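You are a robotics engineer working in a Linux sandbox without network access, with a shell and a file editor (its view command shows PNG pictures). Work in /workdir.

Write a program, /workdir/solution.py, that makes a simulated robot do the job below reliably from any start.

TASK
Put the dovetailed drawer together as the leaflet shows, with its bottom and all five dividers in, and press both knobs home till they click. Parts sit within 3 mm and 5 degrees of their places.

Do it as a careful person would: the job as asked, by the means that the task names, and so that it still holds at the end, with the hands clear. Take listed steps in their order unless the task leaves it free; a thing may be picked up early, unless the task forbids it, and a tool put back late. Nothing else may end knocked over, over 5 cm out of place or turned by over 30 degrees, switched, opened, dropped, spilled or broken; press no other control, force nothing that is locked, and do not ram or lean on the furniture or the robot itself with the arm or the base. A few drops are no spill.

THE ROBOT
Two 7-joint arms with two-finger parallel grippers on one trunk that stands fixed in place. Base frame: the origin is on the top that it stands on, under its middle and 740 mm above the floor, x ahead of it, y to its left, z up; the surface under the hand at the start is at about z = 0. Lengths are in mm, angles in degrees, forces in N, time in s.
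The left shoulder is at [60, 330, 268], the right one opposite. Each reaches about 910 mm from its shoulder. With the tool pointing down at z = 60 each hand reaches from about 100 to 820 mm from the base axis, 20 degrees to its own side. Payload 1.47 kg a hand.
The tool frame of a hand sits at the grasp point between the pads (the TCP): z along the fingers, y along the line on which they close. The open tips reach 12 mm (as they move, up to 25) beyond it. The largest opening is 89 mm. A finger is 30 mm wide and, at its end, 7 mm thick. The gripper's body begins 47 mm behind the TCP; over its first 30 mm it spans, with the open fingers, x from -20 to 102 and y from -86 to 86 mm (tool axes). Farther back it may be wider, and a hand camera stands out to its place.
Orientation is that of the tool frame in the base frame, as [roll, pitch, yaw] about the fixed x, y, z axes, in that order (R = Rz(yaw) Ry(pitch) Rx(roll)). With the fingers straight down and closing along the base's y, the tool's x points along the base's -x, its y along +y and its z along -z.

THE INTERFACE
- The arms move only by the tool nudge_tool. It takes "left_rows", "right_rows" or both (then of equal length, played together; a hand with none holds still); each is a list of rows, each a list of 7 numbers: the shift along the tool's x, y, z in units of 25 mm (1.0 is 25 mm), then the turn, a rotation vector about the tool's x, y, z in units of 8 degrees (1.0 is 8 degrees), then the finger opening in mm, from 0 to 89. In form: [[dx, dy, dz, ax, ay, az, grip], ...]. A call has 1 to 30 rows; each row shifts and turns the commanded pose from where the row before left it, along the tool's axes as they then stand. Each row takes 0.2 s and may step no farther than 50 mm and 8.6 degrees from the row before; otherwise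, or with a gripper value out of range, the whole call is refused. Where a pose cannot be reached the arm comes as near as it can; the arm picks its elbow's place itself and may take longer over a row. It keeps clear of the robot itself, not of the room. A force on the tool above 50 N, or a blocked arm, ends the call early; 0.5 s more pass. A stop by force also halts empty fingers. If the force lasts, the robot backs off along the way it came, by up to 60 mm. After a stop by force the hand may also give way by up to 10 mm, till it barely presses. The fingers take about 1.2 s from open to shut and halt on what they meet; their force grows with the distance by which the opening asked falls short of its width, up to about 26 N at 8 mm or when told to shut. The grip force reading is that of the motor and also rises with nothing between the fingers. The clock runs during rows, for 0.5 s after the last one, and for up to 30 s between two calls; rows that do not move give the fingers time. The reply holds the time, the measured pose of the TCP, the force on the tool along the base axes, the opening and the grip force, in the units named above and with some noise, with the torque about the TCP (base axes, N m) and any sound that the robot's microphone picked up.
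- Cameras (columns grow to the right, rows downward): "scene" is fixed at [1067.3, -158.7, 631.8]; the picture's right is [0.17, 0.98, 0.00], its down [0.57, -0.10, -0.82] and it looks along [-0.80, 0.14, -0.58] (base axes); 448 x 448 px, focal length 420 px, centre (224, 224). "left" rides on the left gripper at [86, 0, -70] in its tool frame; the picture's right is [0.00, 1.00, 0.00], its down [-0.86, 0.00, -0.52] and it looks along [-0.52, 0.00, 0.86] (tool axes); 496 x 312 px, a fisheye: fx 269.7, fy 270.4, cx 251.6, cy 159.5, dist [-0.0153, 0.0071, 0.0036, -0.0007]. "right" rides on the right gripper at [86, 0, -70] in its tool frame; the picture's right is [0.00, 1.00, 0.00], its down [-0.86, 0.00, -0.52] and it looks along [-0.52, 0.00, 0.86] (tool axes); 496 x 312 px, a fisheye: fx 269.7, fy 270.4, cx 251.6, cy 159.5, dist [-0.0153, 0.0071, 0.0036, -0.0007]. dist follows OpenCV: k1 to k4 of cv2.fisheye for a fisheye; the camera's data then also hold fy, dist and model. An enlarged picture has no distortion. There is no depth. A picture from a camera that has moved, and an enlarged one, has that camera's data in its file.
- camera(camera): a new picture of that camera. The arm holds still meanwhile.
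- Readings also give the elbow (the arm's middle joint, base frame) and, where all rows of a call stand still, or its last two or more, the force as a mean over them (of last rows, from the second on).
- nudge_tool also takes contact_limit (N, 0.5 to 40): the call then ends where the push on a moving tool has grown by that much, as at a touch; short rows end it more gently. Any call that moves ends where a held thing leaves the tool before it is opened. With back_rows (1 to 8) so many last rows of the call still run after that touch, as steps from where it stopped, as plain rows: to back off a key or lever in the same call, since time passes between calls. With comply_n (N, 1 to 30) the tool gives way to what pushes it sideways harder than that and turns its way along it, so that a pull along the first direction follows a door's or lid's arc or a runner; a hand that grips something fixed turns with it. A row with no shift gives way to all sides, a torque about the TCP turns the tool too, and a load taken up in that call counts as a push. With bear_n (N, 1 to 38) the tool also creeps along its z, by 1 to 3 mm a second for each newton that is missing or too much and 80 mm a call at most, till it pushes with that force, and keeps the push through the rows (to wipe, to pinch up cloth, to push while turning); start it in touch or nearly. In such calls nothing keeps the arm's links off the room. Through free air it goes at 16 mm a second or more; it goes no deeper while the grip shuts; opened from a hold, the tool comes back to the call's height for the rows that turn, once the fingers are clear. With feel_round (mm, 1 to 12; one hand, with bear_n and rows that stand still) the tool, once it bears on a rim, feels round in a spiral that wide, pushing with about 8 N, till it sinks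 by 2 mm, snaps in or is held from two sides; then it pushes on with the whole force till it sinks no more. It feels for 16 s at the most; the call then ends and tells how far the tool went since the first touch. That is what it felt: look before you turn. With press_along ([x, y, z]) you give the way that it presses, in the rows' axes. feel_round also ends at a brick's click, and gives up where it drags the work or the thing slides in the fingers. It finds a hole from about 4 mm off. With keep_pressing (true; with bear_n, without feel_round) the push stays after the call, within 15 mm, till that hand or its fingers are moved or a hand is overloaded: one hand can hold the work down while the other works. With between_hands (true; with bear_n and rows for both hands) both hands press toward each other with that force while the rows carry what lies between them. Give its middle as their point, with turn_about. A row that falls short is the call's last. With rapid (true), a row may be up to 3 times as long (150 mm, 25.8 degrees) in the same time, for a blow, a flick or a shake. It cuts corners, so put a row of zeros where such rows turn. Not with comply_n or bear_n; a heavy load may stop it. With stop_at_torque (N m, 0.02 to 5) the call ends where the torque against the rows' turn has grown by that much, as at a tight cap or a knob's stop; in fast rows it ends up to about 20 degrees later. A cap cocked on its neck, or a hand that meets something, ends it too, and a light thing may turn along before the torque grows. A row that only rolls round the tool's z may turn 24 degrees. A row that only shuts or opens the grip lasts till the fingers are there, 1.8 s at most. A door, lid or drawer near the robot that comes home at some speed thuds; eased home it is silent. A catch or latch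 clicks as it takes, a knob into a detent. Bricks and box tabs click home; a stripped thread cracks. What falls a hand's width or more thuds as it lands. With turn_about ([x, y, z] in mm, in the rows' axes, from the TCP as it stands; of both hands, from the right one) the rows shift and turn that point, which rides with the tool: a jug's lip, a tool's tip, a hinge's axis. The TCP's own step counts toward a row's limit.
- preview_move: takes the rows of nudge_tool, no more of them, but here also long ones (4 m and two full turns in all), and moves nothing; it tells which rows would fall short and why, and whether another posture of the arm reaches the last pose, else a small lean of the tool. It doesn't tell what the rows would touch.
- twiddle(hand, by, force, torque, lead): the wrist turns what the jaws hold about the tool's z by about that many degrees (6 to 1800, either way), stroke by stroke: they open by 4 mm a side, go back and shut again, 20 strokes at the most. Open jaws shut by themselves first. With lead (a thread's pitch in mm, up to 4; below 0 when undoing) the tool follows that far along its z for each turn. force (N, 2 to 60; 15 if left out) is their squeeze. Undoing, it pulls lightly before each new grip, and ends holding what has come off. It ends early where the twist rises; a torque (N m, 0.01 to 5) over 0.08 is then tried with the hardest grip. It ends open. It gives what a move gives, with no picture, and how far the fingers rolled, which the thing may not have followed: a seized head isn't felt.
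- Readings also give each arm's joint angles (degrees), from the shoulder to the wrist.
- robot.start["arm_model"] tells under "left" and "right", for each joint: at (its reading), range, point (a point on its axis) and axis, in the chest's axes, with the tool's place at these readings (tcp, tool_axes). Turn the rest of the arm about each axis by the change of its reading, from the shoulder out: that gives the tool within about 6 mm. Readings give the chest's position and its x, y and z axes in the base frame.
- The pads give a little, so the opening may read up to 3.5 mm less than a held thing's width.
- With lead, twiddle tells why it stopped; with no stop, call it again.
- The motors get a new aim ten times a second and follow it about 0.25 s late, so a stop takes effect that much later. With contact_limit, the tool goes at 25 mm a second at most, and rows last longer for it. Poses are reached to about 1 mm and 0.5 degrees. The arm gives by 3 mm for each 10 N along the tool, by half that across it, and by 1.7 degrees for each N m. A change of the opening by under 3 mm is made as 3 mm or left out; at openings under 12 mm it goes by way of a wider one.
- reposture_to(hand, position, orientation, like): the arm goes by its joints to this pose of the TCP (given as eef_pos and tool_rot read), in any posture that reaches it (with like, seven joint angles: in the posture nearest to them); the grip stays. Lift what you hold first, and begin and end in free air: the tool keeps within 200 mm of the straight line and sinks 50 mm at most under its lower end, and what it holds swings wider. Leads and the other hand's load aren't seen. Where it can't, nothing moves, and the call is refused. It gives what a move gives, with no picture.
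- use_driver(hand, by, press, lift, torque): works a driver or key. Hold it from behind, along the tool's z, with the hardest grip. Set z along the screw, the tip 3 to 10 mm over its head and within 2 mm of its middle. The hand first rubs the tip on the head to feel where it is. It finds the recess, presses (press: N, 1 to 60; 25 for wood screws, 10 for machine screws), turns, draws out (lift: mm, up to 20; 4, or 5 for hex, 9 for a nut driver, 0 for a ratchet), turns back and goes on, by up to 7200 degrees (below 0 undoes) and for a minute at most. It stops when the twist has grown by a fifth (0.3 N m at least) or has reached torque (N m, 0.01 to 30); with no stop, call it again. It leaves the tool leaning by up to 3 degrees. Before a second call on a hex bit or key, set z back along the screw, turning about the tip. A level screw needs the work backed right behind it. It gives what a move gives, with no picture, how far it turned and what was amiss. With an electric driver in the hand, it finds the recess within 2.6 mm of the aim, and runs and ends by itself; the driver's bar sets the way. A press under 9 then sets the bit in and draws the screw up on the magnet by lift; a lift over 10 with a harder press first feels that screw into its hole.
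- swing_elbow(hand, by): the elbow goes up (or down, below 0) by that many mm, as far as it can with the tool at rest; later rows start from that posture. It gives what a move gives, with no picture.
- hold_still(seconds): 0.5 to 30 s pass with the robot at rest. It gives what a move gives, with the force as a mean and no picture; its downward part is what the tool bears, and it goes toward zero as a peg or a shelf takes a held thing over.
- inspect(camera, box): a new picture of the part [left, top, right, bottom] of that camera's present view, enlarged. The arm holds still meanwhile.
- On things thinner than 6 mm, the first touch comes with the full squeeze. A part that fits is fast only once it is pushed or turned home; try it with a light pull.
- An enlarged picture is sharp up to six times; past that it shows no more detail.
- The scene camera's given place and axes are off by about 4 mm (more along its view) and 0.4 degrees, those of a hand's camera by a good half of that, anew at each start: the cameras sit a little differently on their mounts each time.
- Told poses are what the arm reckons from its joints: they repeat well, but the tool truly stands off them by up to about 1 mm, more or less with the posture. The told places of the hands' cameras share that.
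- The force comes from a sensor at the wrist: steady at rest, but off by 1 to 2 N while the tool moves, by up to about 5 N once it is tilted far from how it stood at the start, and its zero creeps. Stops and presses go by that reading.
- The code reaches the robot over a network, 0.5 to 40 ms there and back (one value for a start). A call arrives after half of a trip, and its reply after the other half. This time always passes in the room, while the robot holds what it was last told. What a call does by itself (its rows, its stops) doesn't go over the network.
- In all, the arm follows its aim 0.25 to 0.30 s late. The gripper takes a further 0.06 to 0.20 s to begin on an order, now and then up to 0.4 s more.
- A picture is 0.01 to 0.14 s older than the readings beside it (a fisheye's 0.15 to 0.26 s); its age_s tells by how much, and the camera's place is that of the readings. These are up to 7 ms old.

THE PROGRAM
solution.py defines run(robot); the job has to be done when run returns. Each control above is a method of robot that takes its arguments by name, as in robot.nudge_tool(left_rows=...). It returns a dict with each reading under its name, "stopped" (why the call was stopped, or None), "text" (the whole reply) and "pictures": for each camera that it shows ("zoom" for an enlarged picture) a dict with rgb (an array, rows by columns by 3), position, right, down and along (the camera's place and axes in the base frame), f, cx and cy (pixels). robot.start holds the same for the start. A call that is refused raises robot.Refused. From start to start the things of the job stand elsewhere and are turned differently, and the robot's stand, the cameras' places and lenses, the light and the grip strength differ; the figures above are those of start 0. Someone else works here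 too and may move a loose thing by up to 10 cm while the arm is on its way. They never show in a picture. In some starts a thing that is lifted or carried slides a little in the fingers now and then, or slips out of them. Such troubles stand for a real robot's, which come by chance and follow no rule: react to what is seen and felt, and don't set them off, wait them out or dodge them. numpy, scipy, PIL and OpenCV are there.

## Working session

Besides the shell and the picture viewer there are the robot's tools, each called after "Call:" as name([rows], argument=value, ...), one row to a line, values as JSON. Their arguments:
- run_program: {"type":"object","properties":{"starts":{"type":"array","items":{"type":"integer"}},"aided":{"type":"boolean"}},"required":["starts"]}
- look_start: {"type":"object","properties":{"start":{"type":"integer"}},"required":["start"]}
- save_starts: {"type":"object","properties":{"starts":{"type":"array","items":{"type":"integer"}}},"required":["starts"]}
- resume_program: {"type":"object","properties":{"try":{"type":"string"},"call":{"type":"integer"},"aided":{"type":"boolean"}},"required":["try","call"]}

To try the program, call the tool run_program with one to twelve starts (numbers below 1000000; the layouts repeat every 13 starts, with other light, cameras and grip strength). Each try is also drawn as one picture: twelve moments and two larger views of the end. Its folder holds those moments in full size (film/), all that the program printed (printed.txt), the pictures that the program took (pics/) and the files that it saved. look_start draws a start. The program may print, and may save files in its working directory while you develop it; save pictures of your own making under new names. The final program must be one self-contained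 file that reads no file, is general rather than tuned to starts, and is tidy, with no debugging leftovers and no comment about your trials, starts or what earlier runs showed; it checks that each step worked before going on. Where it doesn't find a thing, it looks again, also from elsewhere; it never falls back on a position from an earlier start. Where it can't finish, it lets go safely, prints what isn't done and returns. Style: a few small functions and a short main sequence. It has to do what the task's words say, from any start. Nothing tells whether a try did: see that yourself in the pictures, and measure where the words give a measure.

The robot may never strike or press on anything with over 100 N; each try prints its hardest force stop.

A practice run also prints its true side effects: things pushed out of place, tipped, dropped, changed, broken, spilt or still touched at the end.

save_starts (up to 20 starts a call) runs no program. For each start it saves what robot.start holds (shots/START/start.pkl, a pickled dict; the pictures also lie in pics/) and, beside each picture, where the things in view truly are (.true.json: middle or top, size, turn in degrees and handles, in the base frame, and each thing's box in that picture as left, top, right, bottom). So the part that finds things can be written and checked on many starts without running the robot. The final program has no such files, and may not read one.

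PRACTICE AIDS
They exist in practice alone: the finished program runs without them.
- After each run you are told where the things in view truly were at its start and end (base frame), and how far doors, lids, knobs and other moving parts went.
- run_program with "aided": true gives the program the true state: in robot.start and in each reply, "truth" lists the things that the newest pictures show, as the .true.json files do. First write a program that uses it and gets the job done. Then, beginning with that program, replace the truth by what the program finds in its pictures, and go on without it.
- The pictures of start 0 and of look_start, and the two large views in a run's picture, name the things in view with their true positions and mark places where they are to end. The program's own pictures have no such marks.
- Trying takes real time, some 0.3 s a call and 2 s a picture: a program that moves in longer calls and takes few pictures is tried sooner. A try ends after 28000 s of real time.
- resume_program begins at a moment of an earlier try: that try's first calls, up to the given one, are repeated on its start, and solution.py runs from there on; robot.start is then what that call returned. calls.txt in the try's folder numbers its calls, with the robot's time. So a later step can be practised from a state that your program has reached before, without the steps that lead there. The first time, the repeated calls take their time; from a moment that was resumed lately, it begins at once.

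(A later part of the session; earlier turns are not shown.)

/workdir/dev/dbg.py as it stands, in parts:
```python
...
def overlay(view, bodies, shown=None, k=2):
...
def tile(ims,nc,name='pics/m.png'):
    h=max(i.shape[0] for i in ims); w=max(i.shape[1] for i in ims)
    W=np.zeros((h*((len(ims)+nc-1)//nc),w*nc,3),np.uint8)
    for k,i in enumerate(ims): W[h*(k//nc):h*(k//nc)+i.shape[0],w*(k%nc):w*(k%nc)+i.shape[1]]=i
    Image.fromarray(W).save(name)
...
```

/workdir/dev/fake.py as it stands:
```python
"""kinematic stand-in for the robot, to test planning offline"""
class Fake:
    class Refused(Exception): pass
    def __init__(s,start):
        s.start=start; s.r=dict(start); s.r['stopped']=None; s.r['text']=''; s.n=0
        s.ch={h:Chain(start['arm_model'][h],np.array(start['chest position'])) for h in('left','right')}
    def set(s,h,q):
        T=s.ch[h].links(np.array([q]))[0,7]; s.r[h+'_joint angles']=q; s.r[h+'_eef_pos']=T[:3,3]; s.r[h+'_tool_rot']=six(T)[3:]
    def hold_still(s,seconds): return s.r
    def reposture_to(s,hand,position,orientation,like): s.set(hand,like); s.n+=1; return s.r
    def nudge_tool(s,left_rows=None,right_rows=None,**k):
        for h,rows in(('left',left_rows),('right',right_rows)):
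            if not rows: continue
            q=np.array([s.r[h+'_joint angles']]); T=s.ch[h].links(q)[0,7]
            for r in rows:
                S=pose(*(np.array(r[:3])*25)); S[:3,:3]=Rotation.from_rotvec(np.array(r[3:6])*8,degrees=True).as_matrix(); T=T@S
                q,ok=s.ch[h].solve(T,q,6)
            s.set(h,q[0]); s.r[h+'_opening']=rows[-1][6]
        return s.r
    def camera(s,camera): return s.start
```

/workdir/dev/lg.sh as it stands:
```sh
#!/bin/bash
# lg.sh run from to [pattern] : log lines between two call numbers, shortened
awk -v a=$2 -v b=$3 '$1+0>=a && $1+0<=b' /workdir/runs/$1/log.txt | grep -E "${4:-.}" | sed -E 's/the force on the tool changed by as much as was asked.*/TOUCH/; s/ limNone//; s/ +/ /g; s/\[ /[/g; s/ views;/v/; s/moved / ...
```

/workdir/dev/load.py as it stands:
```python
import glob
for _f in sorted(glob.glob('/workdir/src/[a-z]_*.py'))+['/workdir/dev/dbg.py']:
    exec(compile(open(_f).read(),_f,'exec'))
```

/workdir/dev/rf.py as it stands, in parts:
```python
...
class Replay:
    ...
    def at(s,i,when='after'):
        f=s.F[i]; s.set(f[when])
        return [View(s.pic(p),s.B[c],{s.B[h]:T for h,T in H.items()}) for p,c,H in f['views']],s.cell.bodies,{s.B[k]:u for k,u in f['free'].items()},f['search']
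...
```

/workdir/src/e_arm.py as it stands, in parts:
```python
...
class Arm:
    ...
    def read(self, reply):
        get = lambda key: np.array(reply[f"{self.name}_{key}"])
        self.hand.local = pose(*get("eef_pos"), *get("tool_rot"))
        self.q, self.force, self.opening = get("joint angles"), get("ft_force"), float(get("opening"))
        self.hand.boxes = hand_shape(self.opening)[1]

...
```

```bash
cd /workdir && W=250 dev/lg.sh 026_start28 895 1100 "FIT|knob |front |TOUCH|lim" | grep -v KNOB; grep -n "^9[0-9][0-9] .*nudge l" runs/026_start28/log.txt | sed -n '5,22p' | cut -c1-170
```

```text
895 1050s nudge r n2 pos [214.3 -35.4 187.9] rot [179.2 -0.1 90.1] F [0.8 -0.2 -0.5] M [0.05, 0.15, 0.04] o 16.8 
895 1050s >> press_knob knob
896 1053s nudge l n1 pos [328.3 -36.4 189.4] rot [179.8 36.8 -0.3] F [0. 0.7 0.2] M [-0.09, -0.01, 0.06] o 36.9 
897 1056s repos r n0 pos [137.8 -154.7 236.4] rot [161.4 33.6 11.7] F [0.7 0.3 0.1] M [-0.01, 0.11, 0.0] o 16.8 
898 1057s repos r n0 pos [153.2 -197.7 262.4] rot [134.9 16.2 -59.7] F [0.7 -0.2 0. ] M [0.02, 0.09, 0.0] o 16.8 
899 1059s repos r n0 pos [272.9 -234.4 318.5] rot [157.3 -5.5 -116. ] F [0.7 -0.1 -0.2] M [0.02, 0.12, 0.04] o 16.8 
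900 1060s repos r n0 pos [350. -329.8 400.3] rot [179.9 0.3 -180. ] F [0.5 0. -0.6] M [0.01, 0.09, 0.02] o 16.8 
901 1062s repos l n0 pos [327.3 -72.4 166.9] rot [160.6 15. -62.6] F [-0.2 0.7 -0.1] M [-0.09, -0.01, 0.02] o 36.9 
902 1064s repos l n0 pos [319.5 -118.3 156.5] rot [168.3 -2.6 -121.5] F [-0.4 0.9 0. ] M [-0.13, -0.06, 0.01] o 36.9 
903 1066s repos l n0 pos [298.6 -172.1 157.3] rot [-179.9 0.1 175.3] F [-0.7 0.6 -0.2] M [-0.1, -0.12, -0.02] o 36.9 
906 1067s FIT#97 2v knob: [1.3 -0.8 0.1 0. 0. -0.3];
906 1067s knob 0.77 err [0.1 1.4 0.1] yaw 37.4 tilt 75
907 1068s nudge l n4 pos [299.5 -172.7 63.9] rot [-180. 0. 175.6] F [-0.5 0.8 0.1] M [-0.13, -0.1, -0.03] o 36.9 
910 1069s FIT#98 2v knob: [0.5 0.3 0.1 0. -0. -0. ];
910 1069s knob 0.83 err [0.6 1.7 0.3] yaw 37.4 tilt 75
911 1070s nudge l n1 pos [300.1 -171.9 57.5] rot [179.9 0. 175.6] F [-0.6 0.8 0. ] M [-0.13, -0.09, -0.01] o 36.9 
912 1073s nudge l n10 lim5 pos [300. -172.3 27.2] rot [-180. 0. 175.6] F [-0.3 0.4 0.2] M [-0.07, -0.05, -0.02] o 36.9 
913 1073s nudge l n1 pos [300. -172.2 27.4] rot [-180. 0. 175.6] F [-0.3 0.4 0.2] M [-0.07, -0.04, -0.03] o 36.9 
914 1074s nudge l n1 pos [299.9 -172.2 27.4] rot [-180. 0. 175.4] F [-0.6 0.5 0. ] M [-0.09, -0.08, -0.02] o 24.4 
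915 1076s nudge l n5 pos [300.4 -171.8 52.5] rot [-180. 0. 175.4] F [-0.5 0.9 -0.3] M [-0.15, -0.09, -0.01] o 24.4 
916 1077s nudge l n4 pos [300. -171.5 156.8] rot [179.9 0. 175.4] F [-0.4 0.8 -0.2] M [-0.11, -0.08, -0.02] o 24.4 
916 1077s << pick left knob 
917 1079s repos l n0 pos [317.3 -106. 172.6] rot [179.9 -4. -117. ] F [-0.6 0.8 0.3] M [-0.12, -0.11, -0.01] o 24.4 
918 1081s repos l n0 pos [323.7 -37.7 179.1] rot [173.2 -3.8 -48.4] F [-0.5 0.9 -0.2] M [-0.14, -0.08, -0.02] o 24.4 
919 1083s repos l n0 pos [320.5 28.2 173.9] rot [169.8 5.9 19.8] F [-0.7 1. 0.3] M [-0.14, -0.11, 0.01] o 24.4 
920 1085s repos l n0 pos [309.1 91.3 158.4] rot [180. 15.7 89.8] F [-0.6 0.9 0.1] M [-0.12, -0.1, -0.02] o 24.4 
922 1086s FIT#99 1v drawer: [-0.2 -0.9 -0.1 0. -0. -0. ]; left side: [0. 0. 0. 0. -0. 0.]; right side: [-0. -0. 0. 0. -0. -0.2]; knob: [0. 0.4 0.1 -0. 0. -0. ];
922 1086s front 1.00 err [-0.9 -0.5 0.3] yaw -0.2 tilt 90
922 1086s knob 0.10 err [0.1 1.3 0.3] yaw 5.6 tilt 91
922 1086s FIT#100 1v drawer: [-0.2 -0.9 -0.1 0. -0. -0. ]; left side: [0. -0. 0. 0. -0. 0.]; right side: [-0. -0. 0. 0. -0. -0.2]; knob: [0.1 -2.1 0.2 0. -0. 0.1];
922 1086s front 1.00 err [-0.9 -0.4 0.3] yaw -0.2 tilt 90
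922 1086s knob 0.40 err [0.1 -1.2 0.2] yaw 5.5 tilt 91
922 1086s FIT#101 1v drawer: [0. 0. -0. 0. -0. 0.]; left side: [0. -0. 0. 0. -0. 0.]; right side: [0. 0. -0. 0. -0. -0.1]; knob: [0.1 -1. 0.3 0. 0. 0. ];
922 1086s front 1.00 err [-0.9 -0.4 0.3] yaw -0.2 tilt 90
922 1086s knob 0.45 err [0.1 -2.2 -0.1] yaw 5.5 tilt 91
923 1089s nudge l n6 pos [312.7 91.4 48.7] rot [-180. 15.7 89.7] F [0.2 1.1 0.2] M [-0.16, 0.0, -0.02] o 24.4 
924 1090s nudge r n1 pos [350.1 -329.8 399.8] rot [179.9 0.2 -179.8] F [0.5 0. -0.2] M [0.02, 0.1, 0.04] o 0.0 
925 1092s repos r n0 pos [362.8 -119.3 436.4] rot [163.9 23.4 -92.8] F [0.2 0.1 -0.5] M [0.05, 0.07, 0.05] o 0.0 
926 1094s repos r n0 pos [409.3 18.5 411. ] rot [-168.1 29.7 -18.2] F [0.5 -0.1 -0.4] M [0.06, 0.13, 0.06] o 0.0 
927 1096s repos r n0 pos [419. 77.4 160.5] rot [180. 36.9 14.8] F [0.6 -0.3 -0.4] M [0.06, 0.12, -0.01] o 0.0 
933 1098s FIT#102 4v drawer: [-0.1 0.4 0.1 0. -0. 0. ]; witness: [0.3 -0.1 0.3 -0.1 -0.1 -0.1]; left side: [0. -0. 0. 0. -0. 0.1]; right side: [0. 0. 0. 0. -0. -0.1]; knob: [-0.3 0.2 0.7 0. -0.3 0. ];
933 1098s front 0.91 err [-0.9 -0. 0.4] yaw -0.1 tilt 90
933 1098s knob 0.81 err [1.2 -3. -0.5] yaw 5.5 tilt 91
933 1098s FIT#103 4v drawer: [-0.1 0.4 0.1 0. -0. 0. ]; witness: [0.3 -0.1 0.4 -0.1 -0.1 -0.1]; left side: [0. -0. 0. 0. -0. 0.1]; right side: [-0. -0. 0. 0. -0. -0.1]; knob: [-0.2 0.2 0.6 -0. -0.3 -0. ];
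933 1098s front 0.91 err [-0.9 0. 0.4] yaw -0.1 tilt 90
933 1098s knob 0.83 err [1.2 -3. -0.5] yaw 5.5 tilt 91
933 1098s FIT#104 4v drawer: [0. 0. -0. 0. -0. -0.]; witness: [0.2 -0.1 -0. -0. -0. -0. ]; left side: [0. 0. 0. 0. -0. 0.]; right side: [0. -0. 0. 0. -0. -0.]; knob: [-0. -0. 0.2 0. -0.3 0. ];
933 1098s front 0.90 err [-0.9 0. 0.3] yaw -0.1 tilt 90
933 1098s knob 0.83 err [1.3 -3. -0.6] yaw 5.5 tilt 91
934 1103s nudge l n1 pos [312. 80.9 49.4] rot [180. 15.3 89.9] F [-0.6 0.4 0.5] M [-0.05, -0.11, -0.01] o 24.4 
940 1105s FIT#105 4v drawer: [0.2 -0.1 -0.2 0. -0. 0.1]; witness: [-0.5 -0.2 -0. -0. 0.1 -0.1]; left side: [0. 0. 0. 0. -0. 0.1]; right side: [0. 0. 0. 0. -0. -0.1]; knob: [0.2 -0.1 -0.4 -0. -0. -0. ];
940 1105s front 0.88 err [-0.8 -0.1 0.2] yaw -0.0 tilt 90
940 1105s knob 0.72 err [0.5 -3. -0.5] yaw 2.8 tilt 90
940 1105s FIT#106 4v drawer: [0.2 -0.1 -0.2 0. -0. 0.1]; witness: [-0.6 -0.3 0. -0.1 0.1 -0. ]; left side: [0. -0. 0. 0. -0. 0.]; right side: [0. -0. 0. 0. -0. -0.1]; knob: [0.2 -0.3 -0.4 -0. -0. -0. ];
940 1105s front 0.87 err [-0.7 -0.1 0.2] yaw -0.0 tilt 90
940 1105s knob 0.71 err [0.5 -3.2 -0.5] yaw 2.8 tilt 90
940 1105s FIT#107 4v drawer: [0. -0. 0. 0. -0. 0.]; witness: [-0.2 0. -0. 0. 0. -0. ]; left side: [0. 0. 0. 0. -0. 0.]; right side: [0. -0. 0. 0. -0. -0.1]; knob: [0.1 0.1 -0.1 -0. 0. -0. ];
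940 1105s front 0.88 err [-0.7 -0.1 0.2] yaw 0.0 tilt 90
940 1105s knob 0.71 err [0.4 -3. -0.5] yaw 2.9 tilt 90
941 1109s nudge l n1 pos [312. 81.8 48.4] rot [-180. 15.3 89.8] F [-0.4 0.9 0.1] M [-0.12, -0.07, -0.01] o 24.4 
942 1110s nudge l n1 pos [312. 81.6 49.4] rot [-180. 15.3 89.9] F [-0.6 0.8 0.3] M [-0.08, -0.11, 0.0] o 24.4 
943 1111s nudge l n1 pos [311.6 81.5 48.2] rot [180. 15.3 89.8] F [-0.4 0.7 0.1] M [-0.1, -0.06, -0.01] o 24.4 
944 1112s nudge l n1 pos [312. 81.6 49.3] rot [180. 15.3 89.9] F [-0.4 0.5 0.3] M [-0.06, -0.08, -0.01] o 24.4 
945 1112s nudge l n1 pos [312. 81.6 49.2] rot [180. 15.3 89.9] F [-0.7 0.5 0. ] M [-0.07, -0.12, 0.0] o 24.4 
946 1115s nudge l n22 lim2.5 pos [311.9 77.2 49. ] rot [180. 15.3 89.9] F [-0.6 0.8 0. ] M [-0.11, -0.09, 0.0] o 24.4 @ 9 (left hand): TOUCH
952 1117s FIT#108 4v drawer: [0. 0.9 0.1 0. -0. -0.4]; witness: [-0.5 0.1 -0.6 0. 0. 0.1]; left side: [0. 0. 0. 0. -0. 0.1]; right side: [0. -0. 0. 0. -0. -0.]; knob: [-0. 0.1 0.2 -0. 0. -0. ];
952 1117s front 0.87 err [-0.8 -0.2 0.2] yaw -0.4 tilt 90
952 1117s knob 0.70 err [0.9 -2. -0.9] yaw 2.8 tilt 90
952 1117s FIT#109 4v drawer: [0. 0.9 0.1 0. -0. -0.4]; witness: [-0.4 0.2 -0.6 0. 0. 0.1]; left side: [0. 0. 0. 0. -0. 0.1]; right side: [0. 0. 0. 0. -0. -0.]; knob: [0. 0.1 0.1 -0. 0. -0. ];
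952 1117s front 0.87 err [-0.8 -0.2 0.2] yaw -0.4 tilt 90
952 1117s knob 0.69 err [0.8 -2. -0.9] yaw 2.9 tilt 90
952 1117s FIT#110 4v drawer: [-0.1 -0. 0. 0. -0. -0. ]; witness: [-0.1 0. -0.2 0. 0. 0. ]; left side: [-0. -0. 0. 0. -0. 0.1]; right side: [-0. -0. 0. 0. -0. -0.]; knob: [-0. -0. 0.1 -0. 0. -0. ];
952 1117s front 0.87 err [-0.8 -0.2 0.2] yaw -0.4 tilt 90
952 1117s knob 0.70 err [0.9 -2. -1. ] yaw 2.9 tilt 90
953 1122s nudge r n1 pos [419. 77.5 160.9] rot [-180. 36.8 14.7] F [0.4 -0.4 0.1] M [0.06, 0.07, 0.0] o 0.0 
954 1124s repos r n0 pos [550.5 69.5 343.5] rot [-161.7 -6.2 -34.1] F [0.3 -0.2 -0.1] M [0.07, 0.08, 0.06] o 0.0 
955 1126s repos r n0 pos [478.2 -7.2 426.3] rot [-141.5 -6.4 -58.7] F [0.5 0. -0.4] M [0.04, 0.05, 0.06] o 0.0 
956 1128s repos r n0 pos [308.4 -122.4 172.5] rot [-179.9 0.2 -90.2] F [0.4 0.2 0.3] M [0.0, 0.1, 0.06] o 0.0 
958 1129s FIT#111 1v drawer: [-0. 0. -0.2 0. -0. -0.1]; left side: [0. 0. 0. 0. -0. -0.1]; right side: [-0. -0. 0. 0. -0. 0.3];
958 1129s front 0.97 err [-0.8 -0.2 0.1] yaw -0.5 tilt 90
958 1129s FIT#112 1v drawer: [-0. 0.1 -0.1 0. -0. -0.1]; left side: [-0. 0. 0. 0. -0. -0.1]; right side: [-0. -0. 0. 0. -0. 0.3];
958 1129s front 0.99 err [-0.8 -0.1 0.1] yaw -0.5 tilt 90
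958 1129s FIT#113 1v drawer: [0. 0.1 0.1 0. -0. -0. ]; left side: [0. -0. 0. 0. -0. -0.]; right side: [0. 0. 0. 0. -0. 0.1];
958 1129s front 0.99 err [-0.8 -0.1 0.2] yaw -0.5 tilt 90
959 1132s nudge r n3 pos [307.6 -126.5 103.6] rot [179.8 0. -90.7] F [0.8 -0.5 -0.8] M [0.11, 0.16, 0.05] o 0.0 
960 1135s nudge r n15 lim5 pos [307.3 -126.8 42.7] rot [179.8 0. -90.6] F [0.5 0.1 0.1] M [0.01, 0.11, 0.05] o 0.0 
961 1136s nudge r n1 pos [308. -122.7 42.8] rot [179.9 0.1 -90.7] F [0.7 -2.2 0.2] M [0.1, 0.1, 0.04] o 0.0 
962 1138s nudge r n1 pos [307.2 -123.3 42.9] rot [179.9 0.1 -90.6] F [0.4 -0.1 -0.1] M [0.04, 0.09, 0.04] o 0.0 
965 1139s FIT#114 2v drawer: [0. -0.2 0.2 0. -0. 0.2]; left side: [0. -0. 0. 0. -0. -0.]; right side: [0. -0. -0. 0. -0. -0.]; knob: [-0.2 0.2 -0.7 0. -0. 0. ];
965 1139s front 0.81 err [-0.8 -0.4 0.2] yaw -0.3 tilt 90
965 1139s knob 0.46 err [0.9 -2.8 -0.2] yaw 2.8 tilt 90
965 1139s FIT#115 2v drawer: [0.1 -0.2 0.2 0. -0. 0.2]; left side: [0. 0. 0. 0. -0. -0.]; right side: [0. -0. 0. 0. -0. -0.]; knob: [-0.8 -4.5 -3.1 0. -0.5 0.2];
965 1139s front 0.81 err [-0.7 -0.4 0.3] yaw -0.3 tilt 90
965 1139s knob 0.25 err [0.8 -7.5 2.4] yaw 2.7 tilt 90
965 1139s FIT#116 2v drawer: [-0. 0. -0. 0. -0. -0.]; left side: [-0. -0. 0. 0. -0. -0.]; right side: [0. 0. 0. 0. -0. -0.]; knob: [0. 0.1 0. -0. 0. -0. ];
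965 1139s front 0.81 err [-0.8 -0.4 0.2] yaw -0.3 tilt 90
965 1139s knob 0.25 err [0.8 -7.4 2.4] yaw 2.7 tilt 90
966 1141s nudge l n1 pos [311.9 77.3 49. ] rot [180. 15.3 89.9] F [-0.6 0.8 0. ] M [-0.11, -0.1, 0.0] o 24.4 
967 1142s nudge l n2 pos [311.1 76.9 48.9] rot [180. 15.3 89.9] F [-0.4 2.2 0.9] M [-0.1, -0.07, 0.0] o 24.4 
968 1143s nudge l n2 pos [311.9 75.8 48.9] rot [180. 15.3 89.9] F [0.2 3.1 0.6] M [-0.05, -0.07, 0.01] o 24.4 
969 1144s nudge l n2 pos [311.9 75.5 48.9] rot [-180. 15.2 90. ] F [-0.1 4.7 1.1] M [-0.11, -0.08, 0.01] o 24.4 
970 1145s nudge l n2 pos [311.7 75. 48.8] rot [-180. 15.2 90.1] F [-0.1 6.9 1.6] M [-0.07, -0.13, 0.02] o 24.4 
971 1146s nudge l n2 pos [311.7 74.7 48.7] rot [-180. 15.2 90.1] F [-0.3 7.6 2. ] M [-0.07, -0.15, 0.03] o 24.4 
972 1146s nudge l n2 pos [311.7 74.5 48.6] rot [-180. 15.2 90.1] F [0. 7.8 2.3] M [-0.05, -0.1, 0.02] o 24.4 
973 1147s nudge l n2 pos [311.7 73.6 48.1] rot [-179.8 14.8 90.2] F [0.7 9.5 0.8] M [-0.02, -0.11, 0.05] o 24.4 
974 1148s nudge l n2 pos [311.6 73.4 48.1] rot [-179.8 14.8 90.2] F [0.7 10. 0.8] M [-0.01, -0.11, 0.05] o 24.4 
975 1149s nudge l n2 pos [311.5 72.8 48.2] rot [-179.7 14.7 90.2] F [-0.2 11.3 1.4] M [-0.03, -0.09, 0.02] o 24.4 
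976 1150s nudge l n2 pos [311.3 72. 48. ] rot [-179.7 14.7 90.3] F [0.7 12.4 1.7] M [0.0, -0.09, 0.05] o 24.4 
977 1151s nudge l n1 pos [311.3 71.6 47.3] rot [-179.7 14.6 90.4] F [0.3 13.6 1.4] M [0.01, -0.07, 0.05] o 24.4 
978 1152s nudge l n2 pos [311.2 71.2 47.3] rot [-179.6 14.6 90.5] F [0.6 14.1 0.7] M [0.03, -0.08, 0.07] o 24.4 
979 1153s nudge l n2 pos [311.3 70.5 46.9] rot [-179.6 14.5 90.4] F [-0.3 15. 0.8] M [0.05, -0.08, 0.04] o 24.4 
980 1154s nudge l n2 pos [310.8 69.8 46.1] rot [-179.6 14.5 90.6] F [0.8 16. 0.4] M [0.07, -0.06, 0.09] o 24.4 
981 1155s nudge l n2 pos [310.5 69.4 46.1] rot [-179.6 14.4 90.6] F [1.3 16.3 -0.3] M [0.1, -0.06, 0.11] o 24.4 
982 1156s nudge l n1 pos [310.8 68.6 46.2] rot [-179.5 14.3 90.6] F [0.9 17. -0.4] M [0.12, -0.05, 0.1] o 24.4 
983 1156s nudge l n2 pos [310.6 67.9 45.9] rot [-179.5 14.3 90.6] F [0.8 17.1 -0.6] M [0.12, -0.06, 0.1] o 24.4 
984 1157s nudge l n1 pos [310.3 67.1 46. ] rot [-179.5 14.3 90.6] F [0.9 17.2 -0.8] M [0.12, -0.07, 0.11] o 24.4 
985 1158s nudge l n2 pos [310.3 66.1 46.3] rot [-179.5 14.3 90.6] F [0.7 16.8 -0.8] M [0.15, -0.11, 0.12] o 24.4 
986 1159s nudge l n2 pos [310.3 64.9 46.1] rot [-179.5 14.3 90.6] F [0.9 17.2 -0.7] M [0.11, -0.08, 0.12] o 24.4 
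987 1160s nudge l n2 pos [310. 58. 49.] rot [-179.7 14.8 89.6] F [-2.1 7.6 0.8] M [-0.07, -0.01, -0.17] o 24.4 
988 1161s nudge l n1 pos [310. 57.9 49. ] rot [-179.7 14.7 89.6] F [-1.2 9.2 1.1] M [-0.06, -0.02, -0.16] o 24.4 
989 1161s nudge l n1 pos [310.1 57.9 48.9] rot [-179.6 14.7 89.6] F [-2.4 10.7 1.9] M [-0.05, -0.01, -0.18] o 24.4 
990 1162s nudge l n2 pos [310.3 57.1 48.6] rot [-179.6 14.6 89.7] F [-2. 12.9 2.7] M [0.01, -0.01, -0.21] o 24.4 
991 1164s nudge l n5 pos [311.1 65.3 49.1] rot [-179.9 15.1 89.7] F [-1.2 -0.3 -0.5] M [-0.1, -0.06, -0.04] o 24.4 
994 1165s FIT#117 2v drawer: [-3.4 -1.3 0. 0. -0. 0. ]; left side: [-0. 0. 0. 0. -0. -0.]; right side: [0. -0. 0. 0. -0. -0.1]; knob: [-0. 0.3 -0.1 -0. -0. -0. ];
994 1165s front 0.85 err [-1.2 -0.7 0.2] yaw -0.3 tilt 90
994 1165s knob 0.25 err [5.6 -2.4 -0.3] yaw -2.3 tilt 90
994 1165s FIT#118 2v drawer: [-3.5 -1.3 0. 0. -0. -0. ]; left side: [0. -0. 0. 0. -0. -0.]; right side: [0. -0. 0. 0. -0. -0.1]; knob: [-0. 0.2 -0.1 -0. -0. -0. ];
994 1165s front 0.83 err [-1.2 -0.7 0.2] yaw -0.3 tilt 90
994 1165s knob 0.25 err [5.6 -2.4 -0.3] yaw -2.3 tilt 90
994 1165s FIT#119 2v drawer: [-0. 0. -0. 0. -0. -0.]; left side: [0. -0. 0. 0. -0. 0.]; right side: [0. 0. 0. 0. -0. -0.1]; knob: [0. 0.1 0. -0. -0. -0. ];
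994 1165s front 0.85 err [-1.3 -0.7 0.2] yaw -0.3 tilt 90
994 1165s knob 0.25 err [5.6 -2.4 -0.3] yaw -2.3 tilt 90
995 1168s nudge l n1 pos [311.4 65.5 50. ] rot [-179.9 15.1 89.8] F [-0.6 0.5 0. ] M [-0.08, -0.1, -0.01] o 36.0 
996 1169s nudge l n5 pos [308.3 91.4 158.8] rot [179.8 15.4 89.9] F [-0.6 1.4 0. ] M [-0.2, -0.09, 0.0] o 36.0 
997 1171s nudge r n6 pos [307. -124.2 172.6] rot [179.9 0.1 -90.6] F [0. -0.1 -0.5] M [0.01, 0.06, 0.04] o 0.0 
1000 1172s FIT#120 2v drawer: [0.8 -0.1 0.1 0. -0. -0.1]; left side: [0. -0. 0. 0. -0. 0.]; right side: [0. 0. 0. 0. -0. -0.1];
1000 1172s front 0.97 err [-0.4 -0.8 0.3] yaw -0.4 tilt 90
1000 1172s knob 0.33 err [6. 0.6 4.3] yaw 42.6 tilt 105
1000 1172s FIT#121 2v drawer: [0.8 -0.1 0.1 0. -0. -0.1]; left side: [0. 0. 0. 0. -0. 0.]; right side: [0. -0. 0. 0. -0. -0.1];
1000 1172s front 0.97 err [-0.4 -0.8 0.3] yaw -0.4 tilt 90
1000 1172s knob 0.40 err [6. 0.6 4.3] yaw 42.6 tilt 105
1000 1172s FIT#122 2v drawer: [-0. -0. 0. 0. -0. -0.]; left side: [0. -0. 0. 0. -0. 0.]; right side: [-0. -0. 0. 0. -0. -0.];
1000 1172s front 0.97 err [-0.4 -0.8 0.3] yaw -0.4 tilt 90
1000 1172s knob 0.38 err [6. 0.6 4.3] yaw 42.6 tilt 105
1000 1172s << press_knob knob 
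1000 1172s >> press_knob knob
1001 1177s nudge l n1 pos [308.6 90.9 158.9] rot [179.9 15.4 89.8] F [-0.5 1.2 0.4] M [-0.16, -0.09, -0.01] o 36.0 
1002 1179s repos r n0 pos [369.9 -248. 303.5] rot [179.6 2.1 -137.7] F [0.6 0.2 -0.3] M [-0.01, 0.12, 0.05] o 0.0 
1003 1180s repos r n0 pos [349.9 -330.3 399.9] rot [180. 0. 179.9] F [0.6 0.2 -0.1] M [-0.01, 0.12, 0.04] o 0.0 
< truncated lines 150-177 >
....4 tilt 90
1024 1202s knob 0.27 err [6.1 0.9 4.3] yaw 42.6 tilt 105
1024 1202s knob 0.00 err [0.2 -0.3 -0.2] yaw -1.4 tilt 90
1025 1206s nudge l n6 pos [216. 92.2 48.8] rot [-179.9 15.5 89.6] F [-0.7 0.9 0.1] M [-0.13, -0.12, 0.01] o 24.4 
1026 1207s nudge r n1 pos [350. -330.3 399.8] rot [180. -0.1 -180. ] F [0.5 0.6 -0.3] M [-0.06, 0.1, 0.04] o 0.0 
1027 1209s repos r n0 pos [357.7 -288.5 308.6] rot [149.2 -1.1 -120.1] F [0.1 0. -0.2] M [0.04, 0.07, 0.05] o 0.0 
1028 1210s repos r n0 pos [342.7 -87. 243.7] rot [148. 31.4 -52.1] F [0.6 -0.1 -0.2] M [0.05, 0.11, 0.02] o 0.0 
1029 1212s repos r n0 pos [326.7 79.4 160.8] rot [179.9 36.9 14.5] F [0.4 -0.1 -0.3] M [0.0, 0.09, 0.03] o 0.0 
1035 1214s FIT#128 4v drawer: [-0.5 0.3 0. 0. -0. 0.1]; witness: [0. 0. -0.9 -0. -0.1 -0.3]; left side: [0. -0. 0. 0. -0. -0.3]; right side: [-0. -0. 0. 0. -0. 0.]; knob: [-0.2 0.2 -0.5 -0. -0.2 -0. ];
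1035 1214s front 0.91 err [-1.3 -0.4 0.3] yaw -0.3 tilt 90
1035 1214s knob 0.23 err [6.3 1.4 4.3] yaw 42.7 tilt 105
1035 1214s knob 0.83 err [-0.4 0.3 0.9] yaw -1.4 tilt 90
1035 1214s FIT#129 4v drawer: [-0.5 0.3 -0. 0. -0. 0.2]; witness: [0. 0. -0.9 -0. -0. -0.3]; left side: [0. -0. -0. 0. -0. -0.3]; right side: [0. 0. 0. 0. -0. 0.]; knob: [-0.3 -0.2 -0.3 0. -0.1 0. ];
1035 1214s front 0.89 err [-1.3 -0.4 0.3] yaw -0.2 tilt 90
1035 1214s knob 0.23 err [6.3 1.4 4.3] yaw 42.8 tilt 105
1035 1214s knob 0.79 err [-0.3 -0.1 0.7] yaw -1.4 tilt 90
1035 1214s FIT#130 4v drawer: [-0. -0. 0. 0. -0. 0.]; witness: [0.1 -0. 0.1 -0. -0. 0. ]; left side: [-0. 0. 0. 0. -0. -0.1]; right side: [-0. 0. 0. 0. -0. 0.]; knob: [0. 0. 0. 0. -0.1 0. ];
1035 1214s front 0.89 err [-1.3 -0.4 0.3] yaw -0.2 tilt 90
1035 1214s knob 0.22 err [6.3 1.4 4.3] yaw 42.8 tilt 105
1035 1214s knob 0.83 err [-0.3 -0.1 0.7] yaw -1.4 tilt 90
1036 1219s nudge l n1 pos [215.9 81.8 48.3] rot [-179.9 15.5 89.6] F [-0.7 0.4 0.3] M [-0.06, -0.1, 0.0] o 24.4 
1042 1221s FIT#131 4v drawer: [-0.4 -0.1 -0.2 0. -0. -0.1]; witness: [0.3 -0.3 -0.3 -0. -0.1 0. ]; left side: [0. -0. 0. 0. -0. -0.1]; right side: [0. 0. 0. 0. -0. 0.]; knob: [0.1 0.2 0. -0. 0. -0. ];
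1042 1221s front 0.88 err [-1.6 -0.4 0.1] yaw -0.3 tilt 90
1042 1221s knob 0.25 err [6.4 1.8 4.1] yaw 42.7 tilt 105
1042 1221s knob 0.62 err [-0.3 1.5 0.6] yaw -1.4 tilt 90
1042 1221s FIT#132 4v drawer: [-0.4 -0.1 -0.2 0. -0. -0.1]; witness: [0.3 -0.4 -0.3 -0. -0.1 0. ]; left side: [0. -0. -0. 0. -0. -0.1]; right side: [0. 0. 0. 0. -0. 0.]; knob: [0.2 0.9 -0.4 0. -0.1 0.1];
1042 1221s front 0.87 err [-1.6 -0.4 0.1] yaw -0.4 tilt 90
1042 1221s knob 0.24 err [6.4 1.8 4.1] yaw 42.6 tilt 105
1042 1221s knob 0.70 err [-0.6 2.2 0.9] yaw -1.5 tilt 90
1042 1221s FIT#133 4v drawer: [-0. -0. -0. 0. -0. -0.]; witness: [0.1 -0.1 0. -0. -0. 0. ]; left side: [0. 0. 0. 0. -0. -0.]; right side: [-0. -0. 0. 0. -0. -0.]; knob: [-0. 0. 0.1 0. -0. 0. ];
1042 1221s front 0.87 err [-1.7 -0.4 0.1] yaw -0.4 tilt 90
1042 1221s knob 0.24 err [6.4 1.8 4.1] yaw 42.6 tilt 105
1042 1221s knob 0.71 err [-0.6 2.2 0.9] yaw -1.5 tilt 90
1043 1224s nudge l n1 pos [215.7 82. 47.4] rot [-179.9 15.5 89.6] F [-0.5 0.6 0.3] M [-0.09, -0.1, 0.0] o 24.4 
1044 1226s nudge l n22 lim2.5 pos [215.3 77.5 47.1] rot [-179.9 15.5 89.6] F [-0.1 0.7 0.6] M [-0.08, -0.03, -0.03] o 24.4 @ 7 (left hand): TOUCH
1050 1228s FIT#134 4v drawer: [-0.1 0.2 0.2 0. -0. 0.1]; witness: [-0. 0.3 -0.5 0. 0. 0. ]; left side: [0. 0. 0. 0. -0. 0.]; right side: [0. 0. 0. 0. -0. -0.]; knob: [-0.2 0. -0.1 -0. 0.1 -0. ];
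1050 1228s front 0.88 err [-1.8 -0.3 0.3] yaw -0.3 tilt 90
1050 1228s knob 0.22 err [6.5 1.9 3.3] yaw 42.7 tilt 104
1050 1228s knob 0.76 err [0. 1.5 0.8] yaw -2.5 tilt 90
1050 1228s FIT#135 4v drawer: [-0.1 0.2 0.3 0. -0. 0.1]; witness: [-0.1 0.3 -0.5 0. 0. -0. ]; left side: [0. 0. 0. 0. -0. 0.]; right side: [0. 0. 0. 0. -0. -0.]; knob: [-0.2 0. -0.2 0. 0.1 0. ];
1050 1228s front 0.87 err [-1.8 -0.3 0.3] yaw -0.3 tilt 90
1050 1228s knob 0.22 err [6.5 1.9 3.3] yaw 42.7 tilt 104
1050 1228s knob 0.71 err [0. 1.6 0.8] yaw -2.5 tilt 90
1050 1228s FIT#136 4v drawer: [0. -0. 0. 0. -0. 0.]; witness: [-0. 0. -0. 0. 0. 0.]; left side: [0. 0. 0. 0. -0. -0.]; right side: [0. -0. 0. 0. -0. -0.]; knob: [-0. -0. -0. 0. 0.1 0. ];
1050 1228s front 0.89 err [-1.8 -0.3 0.3] yaw -0.3 tilt 90
1050 1228s knob 0.24 err [6.5 1.9 3.3] yaw 42.7 tilt 104
1050 1228s knob 0.76 err [0. 1.5 0.8] yaw -2.5 tilt 90
1051 1233s nudge r n1 pos [326.5 79.5 160.4] rot [-180. 36.9 14.6] F [0.3 0.3 0. ] M [-0.02, 0.06, 0.06] o 0.0 
1052 1235s repos r n0 pos [242.5 7.6 236. ] rot [167.7 19.1 -35.9] F [0.4 -0.2 -0.5] M [0.05, 0.12, 0.03] o 0.0 
1053 1237s repos r n0 pos [214.5 -121.8 172.7] rot [-179.9 0. -90.4] F [0.9 0.1 -0.3] M [0.0, 0.17, 0.05] o 0.0 
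1055 1238s FIT#137 1v drawer: [2.1 0.9 0.2 0. -0. 0. ]; left side: [0. -0. 0. 0. -0. -0.1]; right side: [0. -0. 0. 0. -0. 0.1];
1055 1238s front 0.97 err [0.3 0.6 0.5] yaw -0.3 tilt 90
1055 1238s knob 0.00 err [7.3 -0.2 3.5] yaw 41.7 tilt 104
1055 1238s FIT#138 1v drawer: [2.2 0.9 0.3 0. -0. 0. ]; left side: [0. 0. 0. 0. -0. -0.1]; right side: [0. 0. 0. 0. -0. 0.1];
1055 1238s front 0.95 err [0.4 0.6 0.6] yaw -0.3 tilt 90
1055 1238s knob 0.00 err [7.4 -0.3 3.6] yaw 41.7 tilt 104
1055 1238s FIT#139 1v drawer: [0. 0.1 0.1 0. -0. -0. ]; left side: [0. 0. 0. 0. -0. -0.1]; right side: [0. 0. 0. 0. -0. 0.];
1055 1238s front 0.94 err [0.4 0.7 0.7] yaw -0.3 tilt 90
1055 1238s knob 0.00 err [7.4 -0.3 3.7] yaw 41.7 tilt 104
1056 1240s nudge r n3 pos [214. -126.5 104. ] rot [-180. -0.1 -90.4] F [0.4 0.4 0.1] M [-0.01, 0.09, 0.05] o 0.0 
1057 1244s nudge r n15 lim5 pos [213.7 -126.5 43.5] rot [-179.9 0. -90.4] F [0.4 0. -0.3] M [0.03, 0.08, 0.04] o 0.0 
1058 1245s nudge r n1 pos [213.7 -123.3 43.5] rot [-179.9 0. -90.4] F [0.5 0.3 -0.2] M [0.0, 0.11, 0.03] o 0.0 
1059 1245s nudge r n1 pos [213.5 -121.9 43.8] rot [-179.9 0. -90.4] F [0.4 -0.3 0. ] M [0.06, 0.09, 0.03] o 0.0 
1060 1246s nudge r n1 pos [214.2 -121.8 44.6] rot [-179.9 0. -90.4] F [0.4 0.2 -0.3] M [-0.03, 0.08, 0.03] o 0.0 
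1061 1247s nudge r n1 pos [213.4 -122.4 43.2] rot [-179.9 0. -90.4] F [0.5 0.4 -0.3] M [-0.02, 0.11, 0.05] o 0.0 
1064 1248s FIT#140 2v drawer: [-2.1 -1. -0.5 0. -0. 0.1]; left side: [0. 0. 0. 0. -0. -0.]; right side: [0. -0. 0. 0. -0. -0.]; knob: [0. -0. 0.1 0. -0. 0. ];
1064 1248s front 0.81 err [-1.6 -0.2 0.2] yaw -0.2 tilt 90
1064 1248s knob 0.33 err [6.4 1.7 3.2] yaw 41.8 tilt 104
1064 1248s knob 0.30 err [-0.1 1.6 0.6] yaw -1.5 tilt 90
1064 1248s FIT#141 2v drawer: [-2.1 -0.9 -0.6 0. -0. 0.1]; left side: [0. -0. 0. 0. -0. -0.]; right side: [0. 0. 0. 0. -0. -0.]; knob: [0. -0.1 0.2 0. -0. 0. ];
1064 1248s front 0.79 err [-1.7 -0.2 0.2] yaw -0.2 tilt 90
1064 1248s knob 0.29 err [6.4 1.8 3.2] yaw 41.8 tilt 104
1064 1248s knob 0.35 err [-0.1 1.6 0.6] yaw -1.5 tilt 90
1064 1248s FIT#142 2v drawer: [0. 0. -0. 0. -0. 0.]; left side: [0. -0. 0. 0. -0. -0.]; right side: [0. -0. 0. 0. -0. -0.]; knob: [0. 0. 0.1 0. -0. 0. ];
1064 1248s front 0.81 err [-1.7 -0.2 0.2] yaw -0.2 tilt 90
1064 1248s knob 0.33 err [6.4 1.7 3.2] yaw 41.8 tilt 104
1064 1248s knob 0.35 err [-0.1 1.6 0.5] yaw -1.5 tilt 90
1065 1250s nudge l n1 pos [215.6 77.3 48.4] rot [-180. 14.8 90.1] F [-0.2 1. 0.2] M [-0.14, -0.05, -0.02] o 24.4 
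1066 1251s nudge l n2 pos [216. 76.6 48.1] rot [-179.9 14.8 90.1] F [-0.2 1. 0.2] M [-0.12, -0.04, -0.02] o 24.4 
1067 1252s nudge l n1 pos [215.3 75.7 47.9] rot [-180. 14.8 90.1] F [-0.2 0.8 -0.3] M [-0.12, -0.04, -0.03] o 24.4 
1068 1253s nudge l n2 pos [215.5 74.1 47.9] rot [-180. 14.8 90.1] F [-0.5 0.7 0.2] M [-0.08, -0.08, -0.01] o 24.4 
1069 1253s nudge l n1 pos [216.1 73.6 48. ] rot [-179.9 14.8 90.1] F [-1.5 1.5 0.5] M [-0.15, -0.07, -0.03] o 24.4 
1070 1254s nudge l n2 pos [215.3 72.8 48. ] rot [-180. 14.8 90.1] F [-0.1 0.9 -0.1] M [-0.12, -0.06, -0.02] o 24.4 
1071 1255s nudge l n1 pos [215.4 71.4 48. ] rot [-180. 14.8 90.1] F [-0.1 1.3 -0.1] M [-0.15, -0.11, 0.01] o 24.4 
1072 1256s nudge l n2 pos [215.9 70.7 48.1] rot [-179.9 14.8 90.1] F [-0.4 0.8 0.1] M [-0.12, -0.07, -0.03] o 24.4 
1073 1257s nudge l n1 pos [215.9 69.2 47.8] rot [-179.9 14.8 90.1] F [-0.3 0.7 0.3] M [-0.09, -0.05, -0.02] o 24.4 
1074 1258s nudge l n2 pos [215.4 68.7 47.9] rot [-180. 14.8 90.1] F [0.7 1. 0.4] M [-0.14, -0.04, 0.0] o 24.4 
1075 1258s nudge l n1 pos [215.1 67.4 47.9] rot [-179.9 14.8 90.1] F [0.4 1.8 0.3] M [-0.11, -0.05, -0.02] o 24.4 
1076 1259s nudge l n2 pos [215.6 67.2 47.8] rot [-179.9 14.8 90.1] F [-0.6 2.7 0.5] M [-0.09, -0.05, -0.02] o 24.4 
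1077 1260s nudge l n2 pos [215.6 66. 47.7] rot [-180. 14.8 90.1] F [-0.4 2.7 0.4] M [-0.09, -0.06, -0.01] o 24.4 
1078 1261s nudge l n2 pos [215.4 65.6 47.6] rot [-179.9 14.7 90.2] F [-0.4 3.9 1.1] M [-0.05, -0.04, -0.02] o 24.4 
1079 1262s nudge l n1 pos [215.7 65.1 47.8] rot [-179.8 14.7 90.2] F [-1.4 5.9 2.5] M [-0.04, -0.02, -0.04] o 24.4 
1080 1263s nudge l n2 pos [215.6 64.8 47.8] rot [-179.9 14.7 90.3] F [-0.5 7.5 2.6] M [-0.08, -0.05, -0.01] o 24.4 
1081 1264s nudge l n1 pos [215.8 64.4 47.9] rot [-179.8 14.6 90.2] F [-1.5 9. 3.5] M [-0.05, -0.05, -0.04] o 24.4 
1082 1265s nudge l n2 pos [215.3 63.6 47.9] rot [-179.9 14.5 90.3] F [-0.2 9.2 1.1] M [-0.01, -0.06, -0.01] o 24.4 
1083 1265s nudge l n1 pos [215.4 63.2 47.6] rot [-179.8 14.4 90.3] F [-1.9 12.1 4.7] M [-0.02, -0.06, -0.03] o 24.4 
1084 1266s nudge l n2 pos [215.5 63.1 47.9] rot [-179.8 14.3 90.3] F [-1.4 11.2 2.2] M [0.05, -0.08, -0.02] o 24.4 
1085 1267s nudge l n1 pos [215.6 62.3 47.9] rot [-179.8 14.3 90.4] F [-1.3 13.5 3. ] M [0.02, -0.06, -0.02] o 24.4 
1086 1268s nudge l n2 pos [215.7 62.1 47.9] rot [-179.8 14.3 90.4] F [-1.4 14.2 3.6] M [0.05, -0.08, -0.03] o 24.4 
1087 1269s nudge l n1 pos [215.4 61.4 47.5] rot [-179.8 14.2 90.4] F [-1.2 15.4 3.8] M [0.1, -0.08, -0.02] o 24.4 
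1088 1270s nudge l n2 pos [215.5 60.2 47.9] rot [-179.8 14.2 90.4] F [-1.8 14.7 4.5] M [0.11, -0.1, -0.03] o 24.4 {'heard': 'snap'} ['heard: snap']
1089 1270s nudge l n1 pos [215.5 59.7 47.8] rot [-179.9 14.1 90.4] F [-1.3 16. 4.8] M [0.11, -0.1, -0.03] o 24.4 
1090 1272s nudge l n5 pos [215.5 64.8 48.3] rot [180. 14.8 89.9] F [-0.5 -0.5 -1.3] M [-0.08, -0.08, -0.09] o 24.4 
1093 1273s FIT#143 2v drawer: [0.3 0.5 0.2 0. -0. -0.2]; left side: [0. 0. 0. 0. -0. 0.]; right side: [0. 0. 0. 0. -0. -0.]; knob: [-0. -0.1 -0.1 0. -0. 0. ];
1093 1273s front 0.80 err [-1.4 0.3 0.4] yaw 0.6 tilt 90
1093 1273s knob 0.42 err [6.2 1.6 4.4] yaw -44.4 tilt 106
1093 1273s knob 0.30 err [1.6 1.8 0.6] yaw -0.2 tilt 90
1093 1273s FIT#144 2v drawer: [0.3 0.5 0.3 0. -0. -0.2]; left side: [0. -0. 0. 0. -0. 0.]; right side: [0. 0. 0. 0. -0. -0.]; knob: [-0. -0.1 -0.1 0. -0. 0. ];
1093 1273s front 0.80 err [-1.4 0.3 0.4] yaw 0.6 tilt 90
1093 1273s knob 0.42 err [6.2 1.5 4.4] yaw -44.4 tilt 106
1093 1273s knob 0.30 err [1.6 1.8 0.6] yaw -0.2 tilt 90
1093 1273s FIT#145 2v drawer: [0. 0. -0. 0. -0. -0.]; left side: [0. 0. 0. 0. -0. 0.]; right side: [-0. -0. 0. 0. -0. -0.]; knob: [0. 0. 0. 0. -0. 0.];
1093 1273s front 0.80 err [-1.4 0.3 0.4] yaw 0.6 tilt 90
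1093 1273s knob 0.38 err [6.2 1.5 4.4] yaw -44.4 tilt 106
1093 1273s knob 0.30 err [1.6 1.8 0.6] yaw -0.2 tilt 90
1094 1276s nudge l n1 pos [215.6 65. 48.3] rot [180. 14.8 89.9] F [-0.4 0.6 0. ] M [-0.09, -0.07, -0.01] o 36.0 
1095 1277s nudge l n5 pos [215.3 92.2 159. ] rot [179.6 15.2 89.8] F [-0.4 1. 0. ] M [-0.13, -0.07, -0.02] o 36.0 
1096 1279s nudge r n6 pos [214.1 -123. 173.6] rot [-179.8 0.1 -90.4] F [0.9 0.5 -0.8] M [-0.05, 0.15, 0.05] o 0.0 
1099 1280s FIT#146 2v drawer: [0.4 -0.6 0. 0. -0. -0.2]; left side: [-0. 0. 0. 0. -0. 0.2]; right side: [0. -0. 0. 0. -0. -0.];
1099 1280s front 0.88 err [-1. -0.3 0.4] yaw 0.3 tilt 90
1099 1280s knob 0.37 err [5.8 1.3 4.4] yaw 44.3 tilt 106
1099 1280s knob 0.75 err [-0.3 1.2 0.4] yaw -0.7 tilt 90
1099 1280s FIT#147 2v drawer: [0.4 -0.6 0.1 0. -0. -0.2]; left side: [-0. 0. 0. 0. -0. 0.2]; right side: [0. -0. 0. 0. -0. -0.];
1099 1280s front 0.88 err [-1. -0.3 0.5] yaw 0.3 tilt 90
1099 1280s knob 0.37 err [5.7 1.3 4.5] yaw 44.3 tilt 106
1099 1280s knob 0.73 err [-0.4 1.2 0.5] yaw -0.7 tilt 90
1099 1280s FIT#148 2v drawer: [0. 0. -0. 0. -0. -0.]; left side: [0. -0. 0. 0. -0. 0.1]; right side: [-0. -0. 0. 0. -0. -0.];
1099 1280s front 0.91 err [-1. -0.3 0.4] yaw 0.3 tilt 90
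1099 1280s knob 0.37 err [5.8 1.3 4.4] yaw 44.3 tilt 106
1099 1280s knob 0.73 err [-0.4 1.2 0.4] yaw -0.7 tilt 90
1099 1280s << press_knob knob 
995:914 1074s    nudge l n1 limNone pos [ 299.9 -172.2   27.4] rot [-180.     0.   175.4] F [-0.6  0.5  0. ] M [-0.09, -0.08, -0.02] o 24.4   
996:915 1076s    nudge l n5 limNone pos [ 300.4 -171.8   52.5] rot [-180.     0.   175.4] F [-0.5  0.9 -0.3] M [-0.15, -0.09, -0.01] o 24.4   
997:916 1077s    nudge l n4 limNone pos [ 300.  -171.5  156.8] rot [179.9   0.  175.4] F [-0.4  0.8 -0.2] M [-0.11, -0.08, -0.02] o 24.4   
1039:923 1089s    nudge l n6 limNone pos [312.7  91.4  48.7] rot [-180.    15.7   89.7] F [0.2 1.1 0.2] M [-0.16, 0.0, -0.02] o 24.4   
1080:934 1103s    nudge l n1 limNone pos [312.   80.9  49.4] rot [180.   15.3  89.9] F [-0.6  0.4  0.5] M [-0.05, -0.11, -0.01] o 24.4   
1117:941 1109s    nudge l n1 limNone pos [312.   81.8  48.4] rot [-180.    15.3   89.8] F [-0.4  0.9  0.1] M [-0.12, -0.07, -0.01] o 24.4   
1118:942 1110s    nudge l n1 limNone pos [312.   81.6  49.4] rot [-180.    15.3   89.9] F [-0.6  0.8  0.3] M [-0.08, -0.11, 0.0] o 24.4   
1119:943 1111s    nudge l n1 limNone pos [311.6  81.5  48.2] rot [180.   15.3  89.8] F [-0.4  0.7  0.1] M [-0.1, -0.06, -0.01] o 24.4   
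1120:944 1112s    nudge l n1 limNone pos [312.   81.6  49.3] rot [180.   15.3  89.9] F [-0.4  0.5  0.3] M [-0.06, -0.08, -0.01] o 24.4   
1121:945 1112s    nudge l n1 limNone pos [312.   81.6  49.2] rot [180.   15.3  89.9] F [-0.7  0.5  0. ] M [-0.07, -0.12, 0.0] o 24.4   
1122:946 1115s    nudge l n22 lim2.5 pos [311.9  77.2  49. ] rot [180.   15.3  89.9] F [-0.6  0.8  0. ] M [-0.11, -0.09, 0.0] o 24.4 stopped in row 9 (left hand): the for
1237:966 1141s    nudge l n1 limNone pos [311.9  77.3  49. ] rot [180.   15.3  89.9] F [-0.6  0.8  0. ] M [-0.11, -0.1, 0.0] o 24.4   
1239:967 1142s    nudge l n2 limNone pos [311.1  76.9  48.9] rot [180.   15.3  89.9] F [-0.4  2.2  0.9] M [-0.1, -0.07, 0.0] o 24.4   
1241:968 1143s    nudge l n2 limNone pos [311.9  75.8  48.9] rot [180.   15.3  89.9] F [0.2 3.1 0.6] M [-0.05, -0.07, 0.01] o 24.4   
1243:969 1144s    nudge l n2 limNone pos [311.9  75.5  48.9] rot [-180.    15.2   90. ] F [-0.1  4.7  1.1] M [-0.11, -0.08, 0.01] o 24.4   
1245:970 1145s    nudge l n2 limNone pos [311.7  75.   48.8] rot [-180.    15.2   90.1] F [-0.1  6.9  1.6] M [-0.07, -0.13, 0.02] o 24.4   
1247:971 1146s    nudge l n2 limNone pos [311.7  74.7  48.7] rot [-180.    15.2   90.1] F [-0.3  7.6  2. ] M [-0.07, -0.15, 0.03] o 24.4   
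1249:972 1146s    nudge l n2 limNone pos [311.7  74.5  48.6] rot [-180.    15.2   90.1] F [0.  7.8 2.3] M [-0.05, -0.1, 0.02] o 24.4   
```

```bash
cd /workdir && cat > /tmp/t2.py <<'E'
__name__='x'; exec(open('/workdir/dev/rf.py').read())
R=Replay('026_start28'); ims=[]
for i,ks in ((97,[1]),(98,[1]),(104,[1,3]),(107,[1,3]),(130,[1,3]),(148,[1])):
    V,B,free,_=R.at(i)
    for k in ks: ims.append(overlay(V[k],B,None,1))
tile(ims,3)
E
python3 /tmp/t2.py
```

```text
(no output)
```

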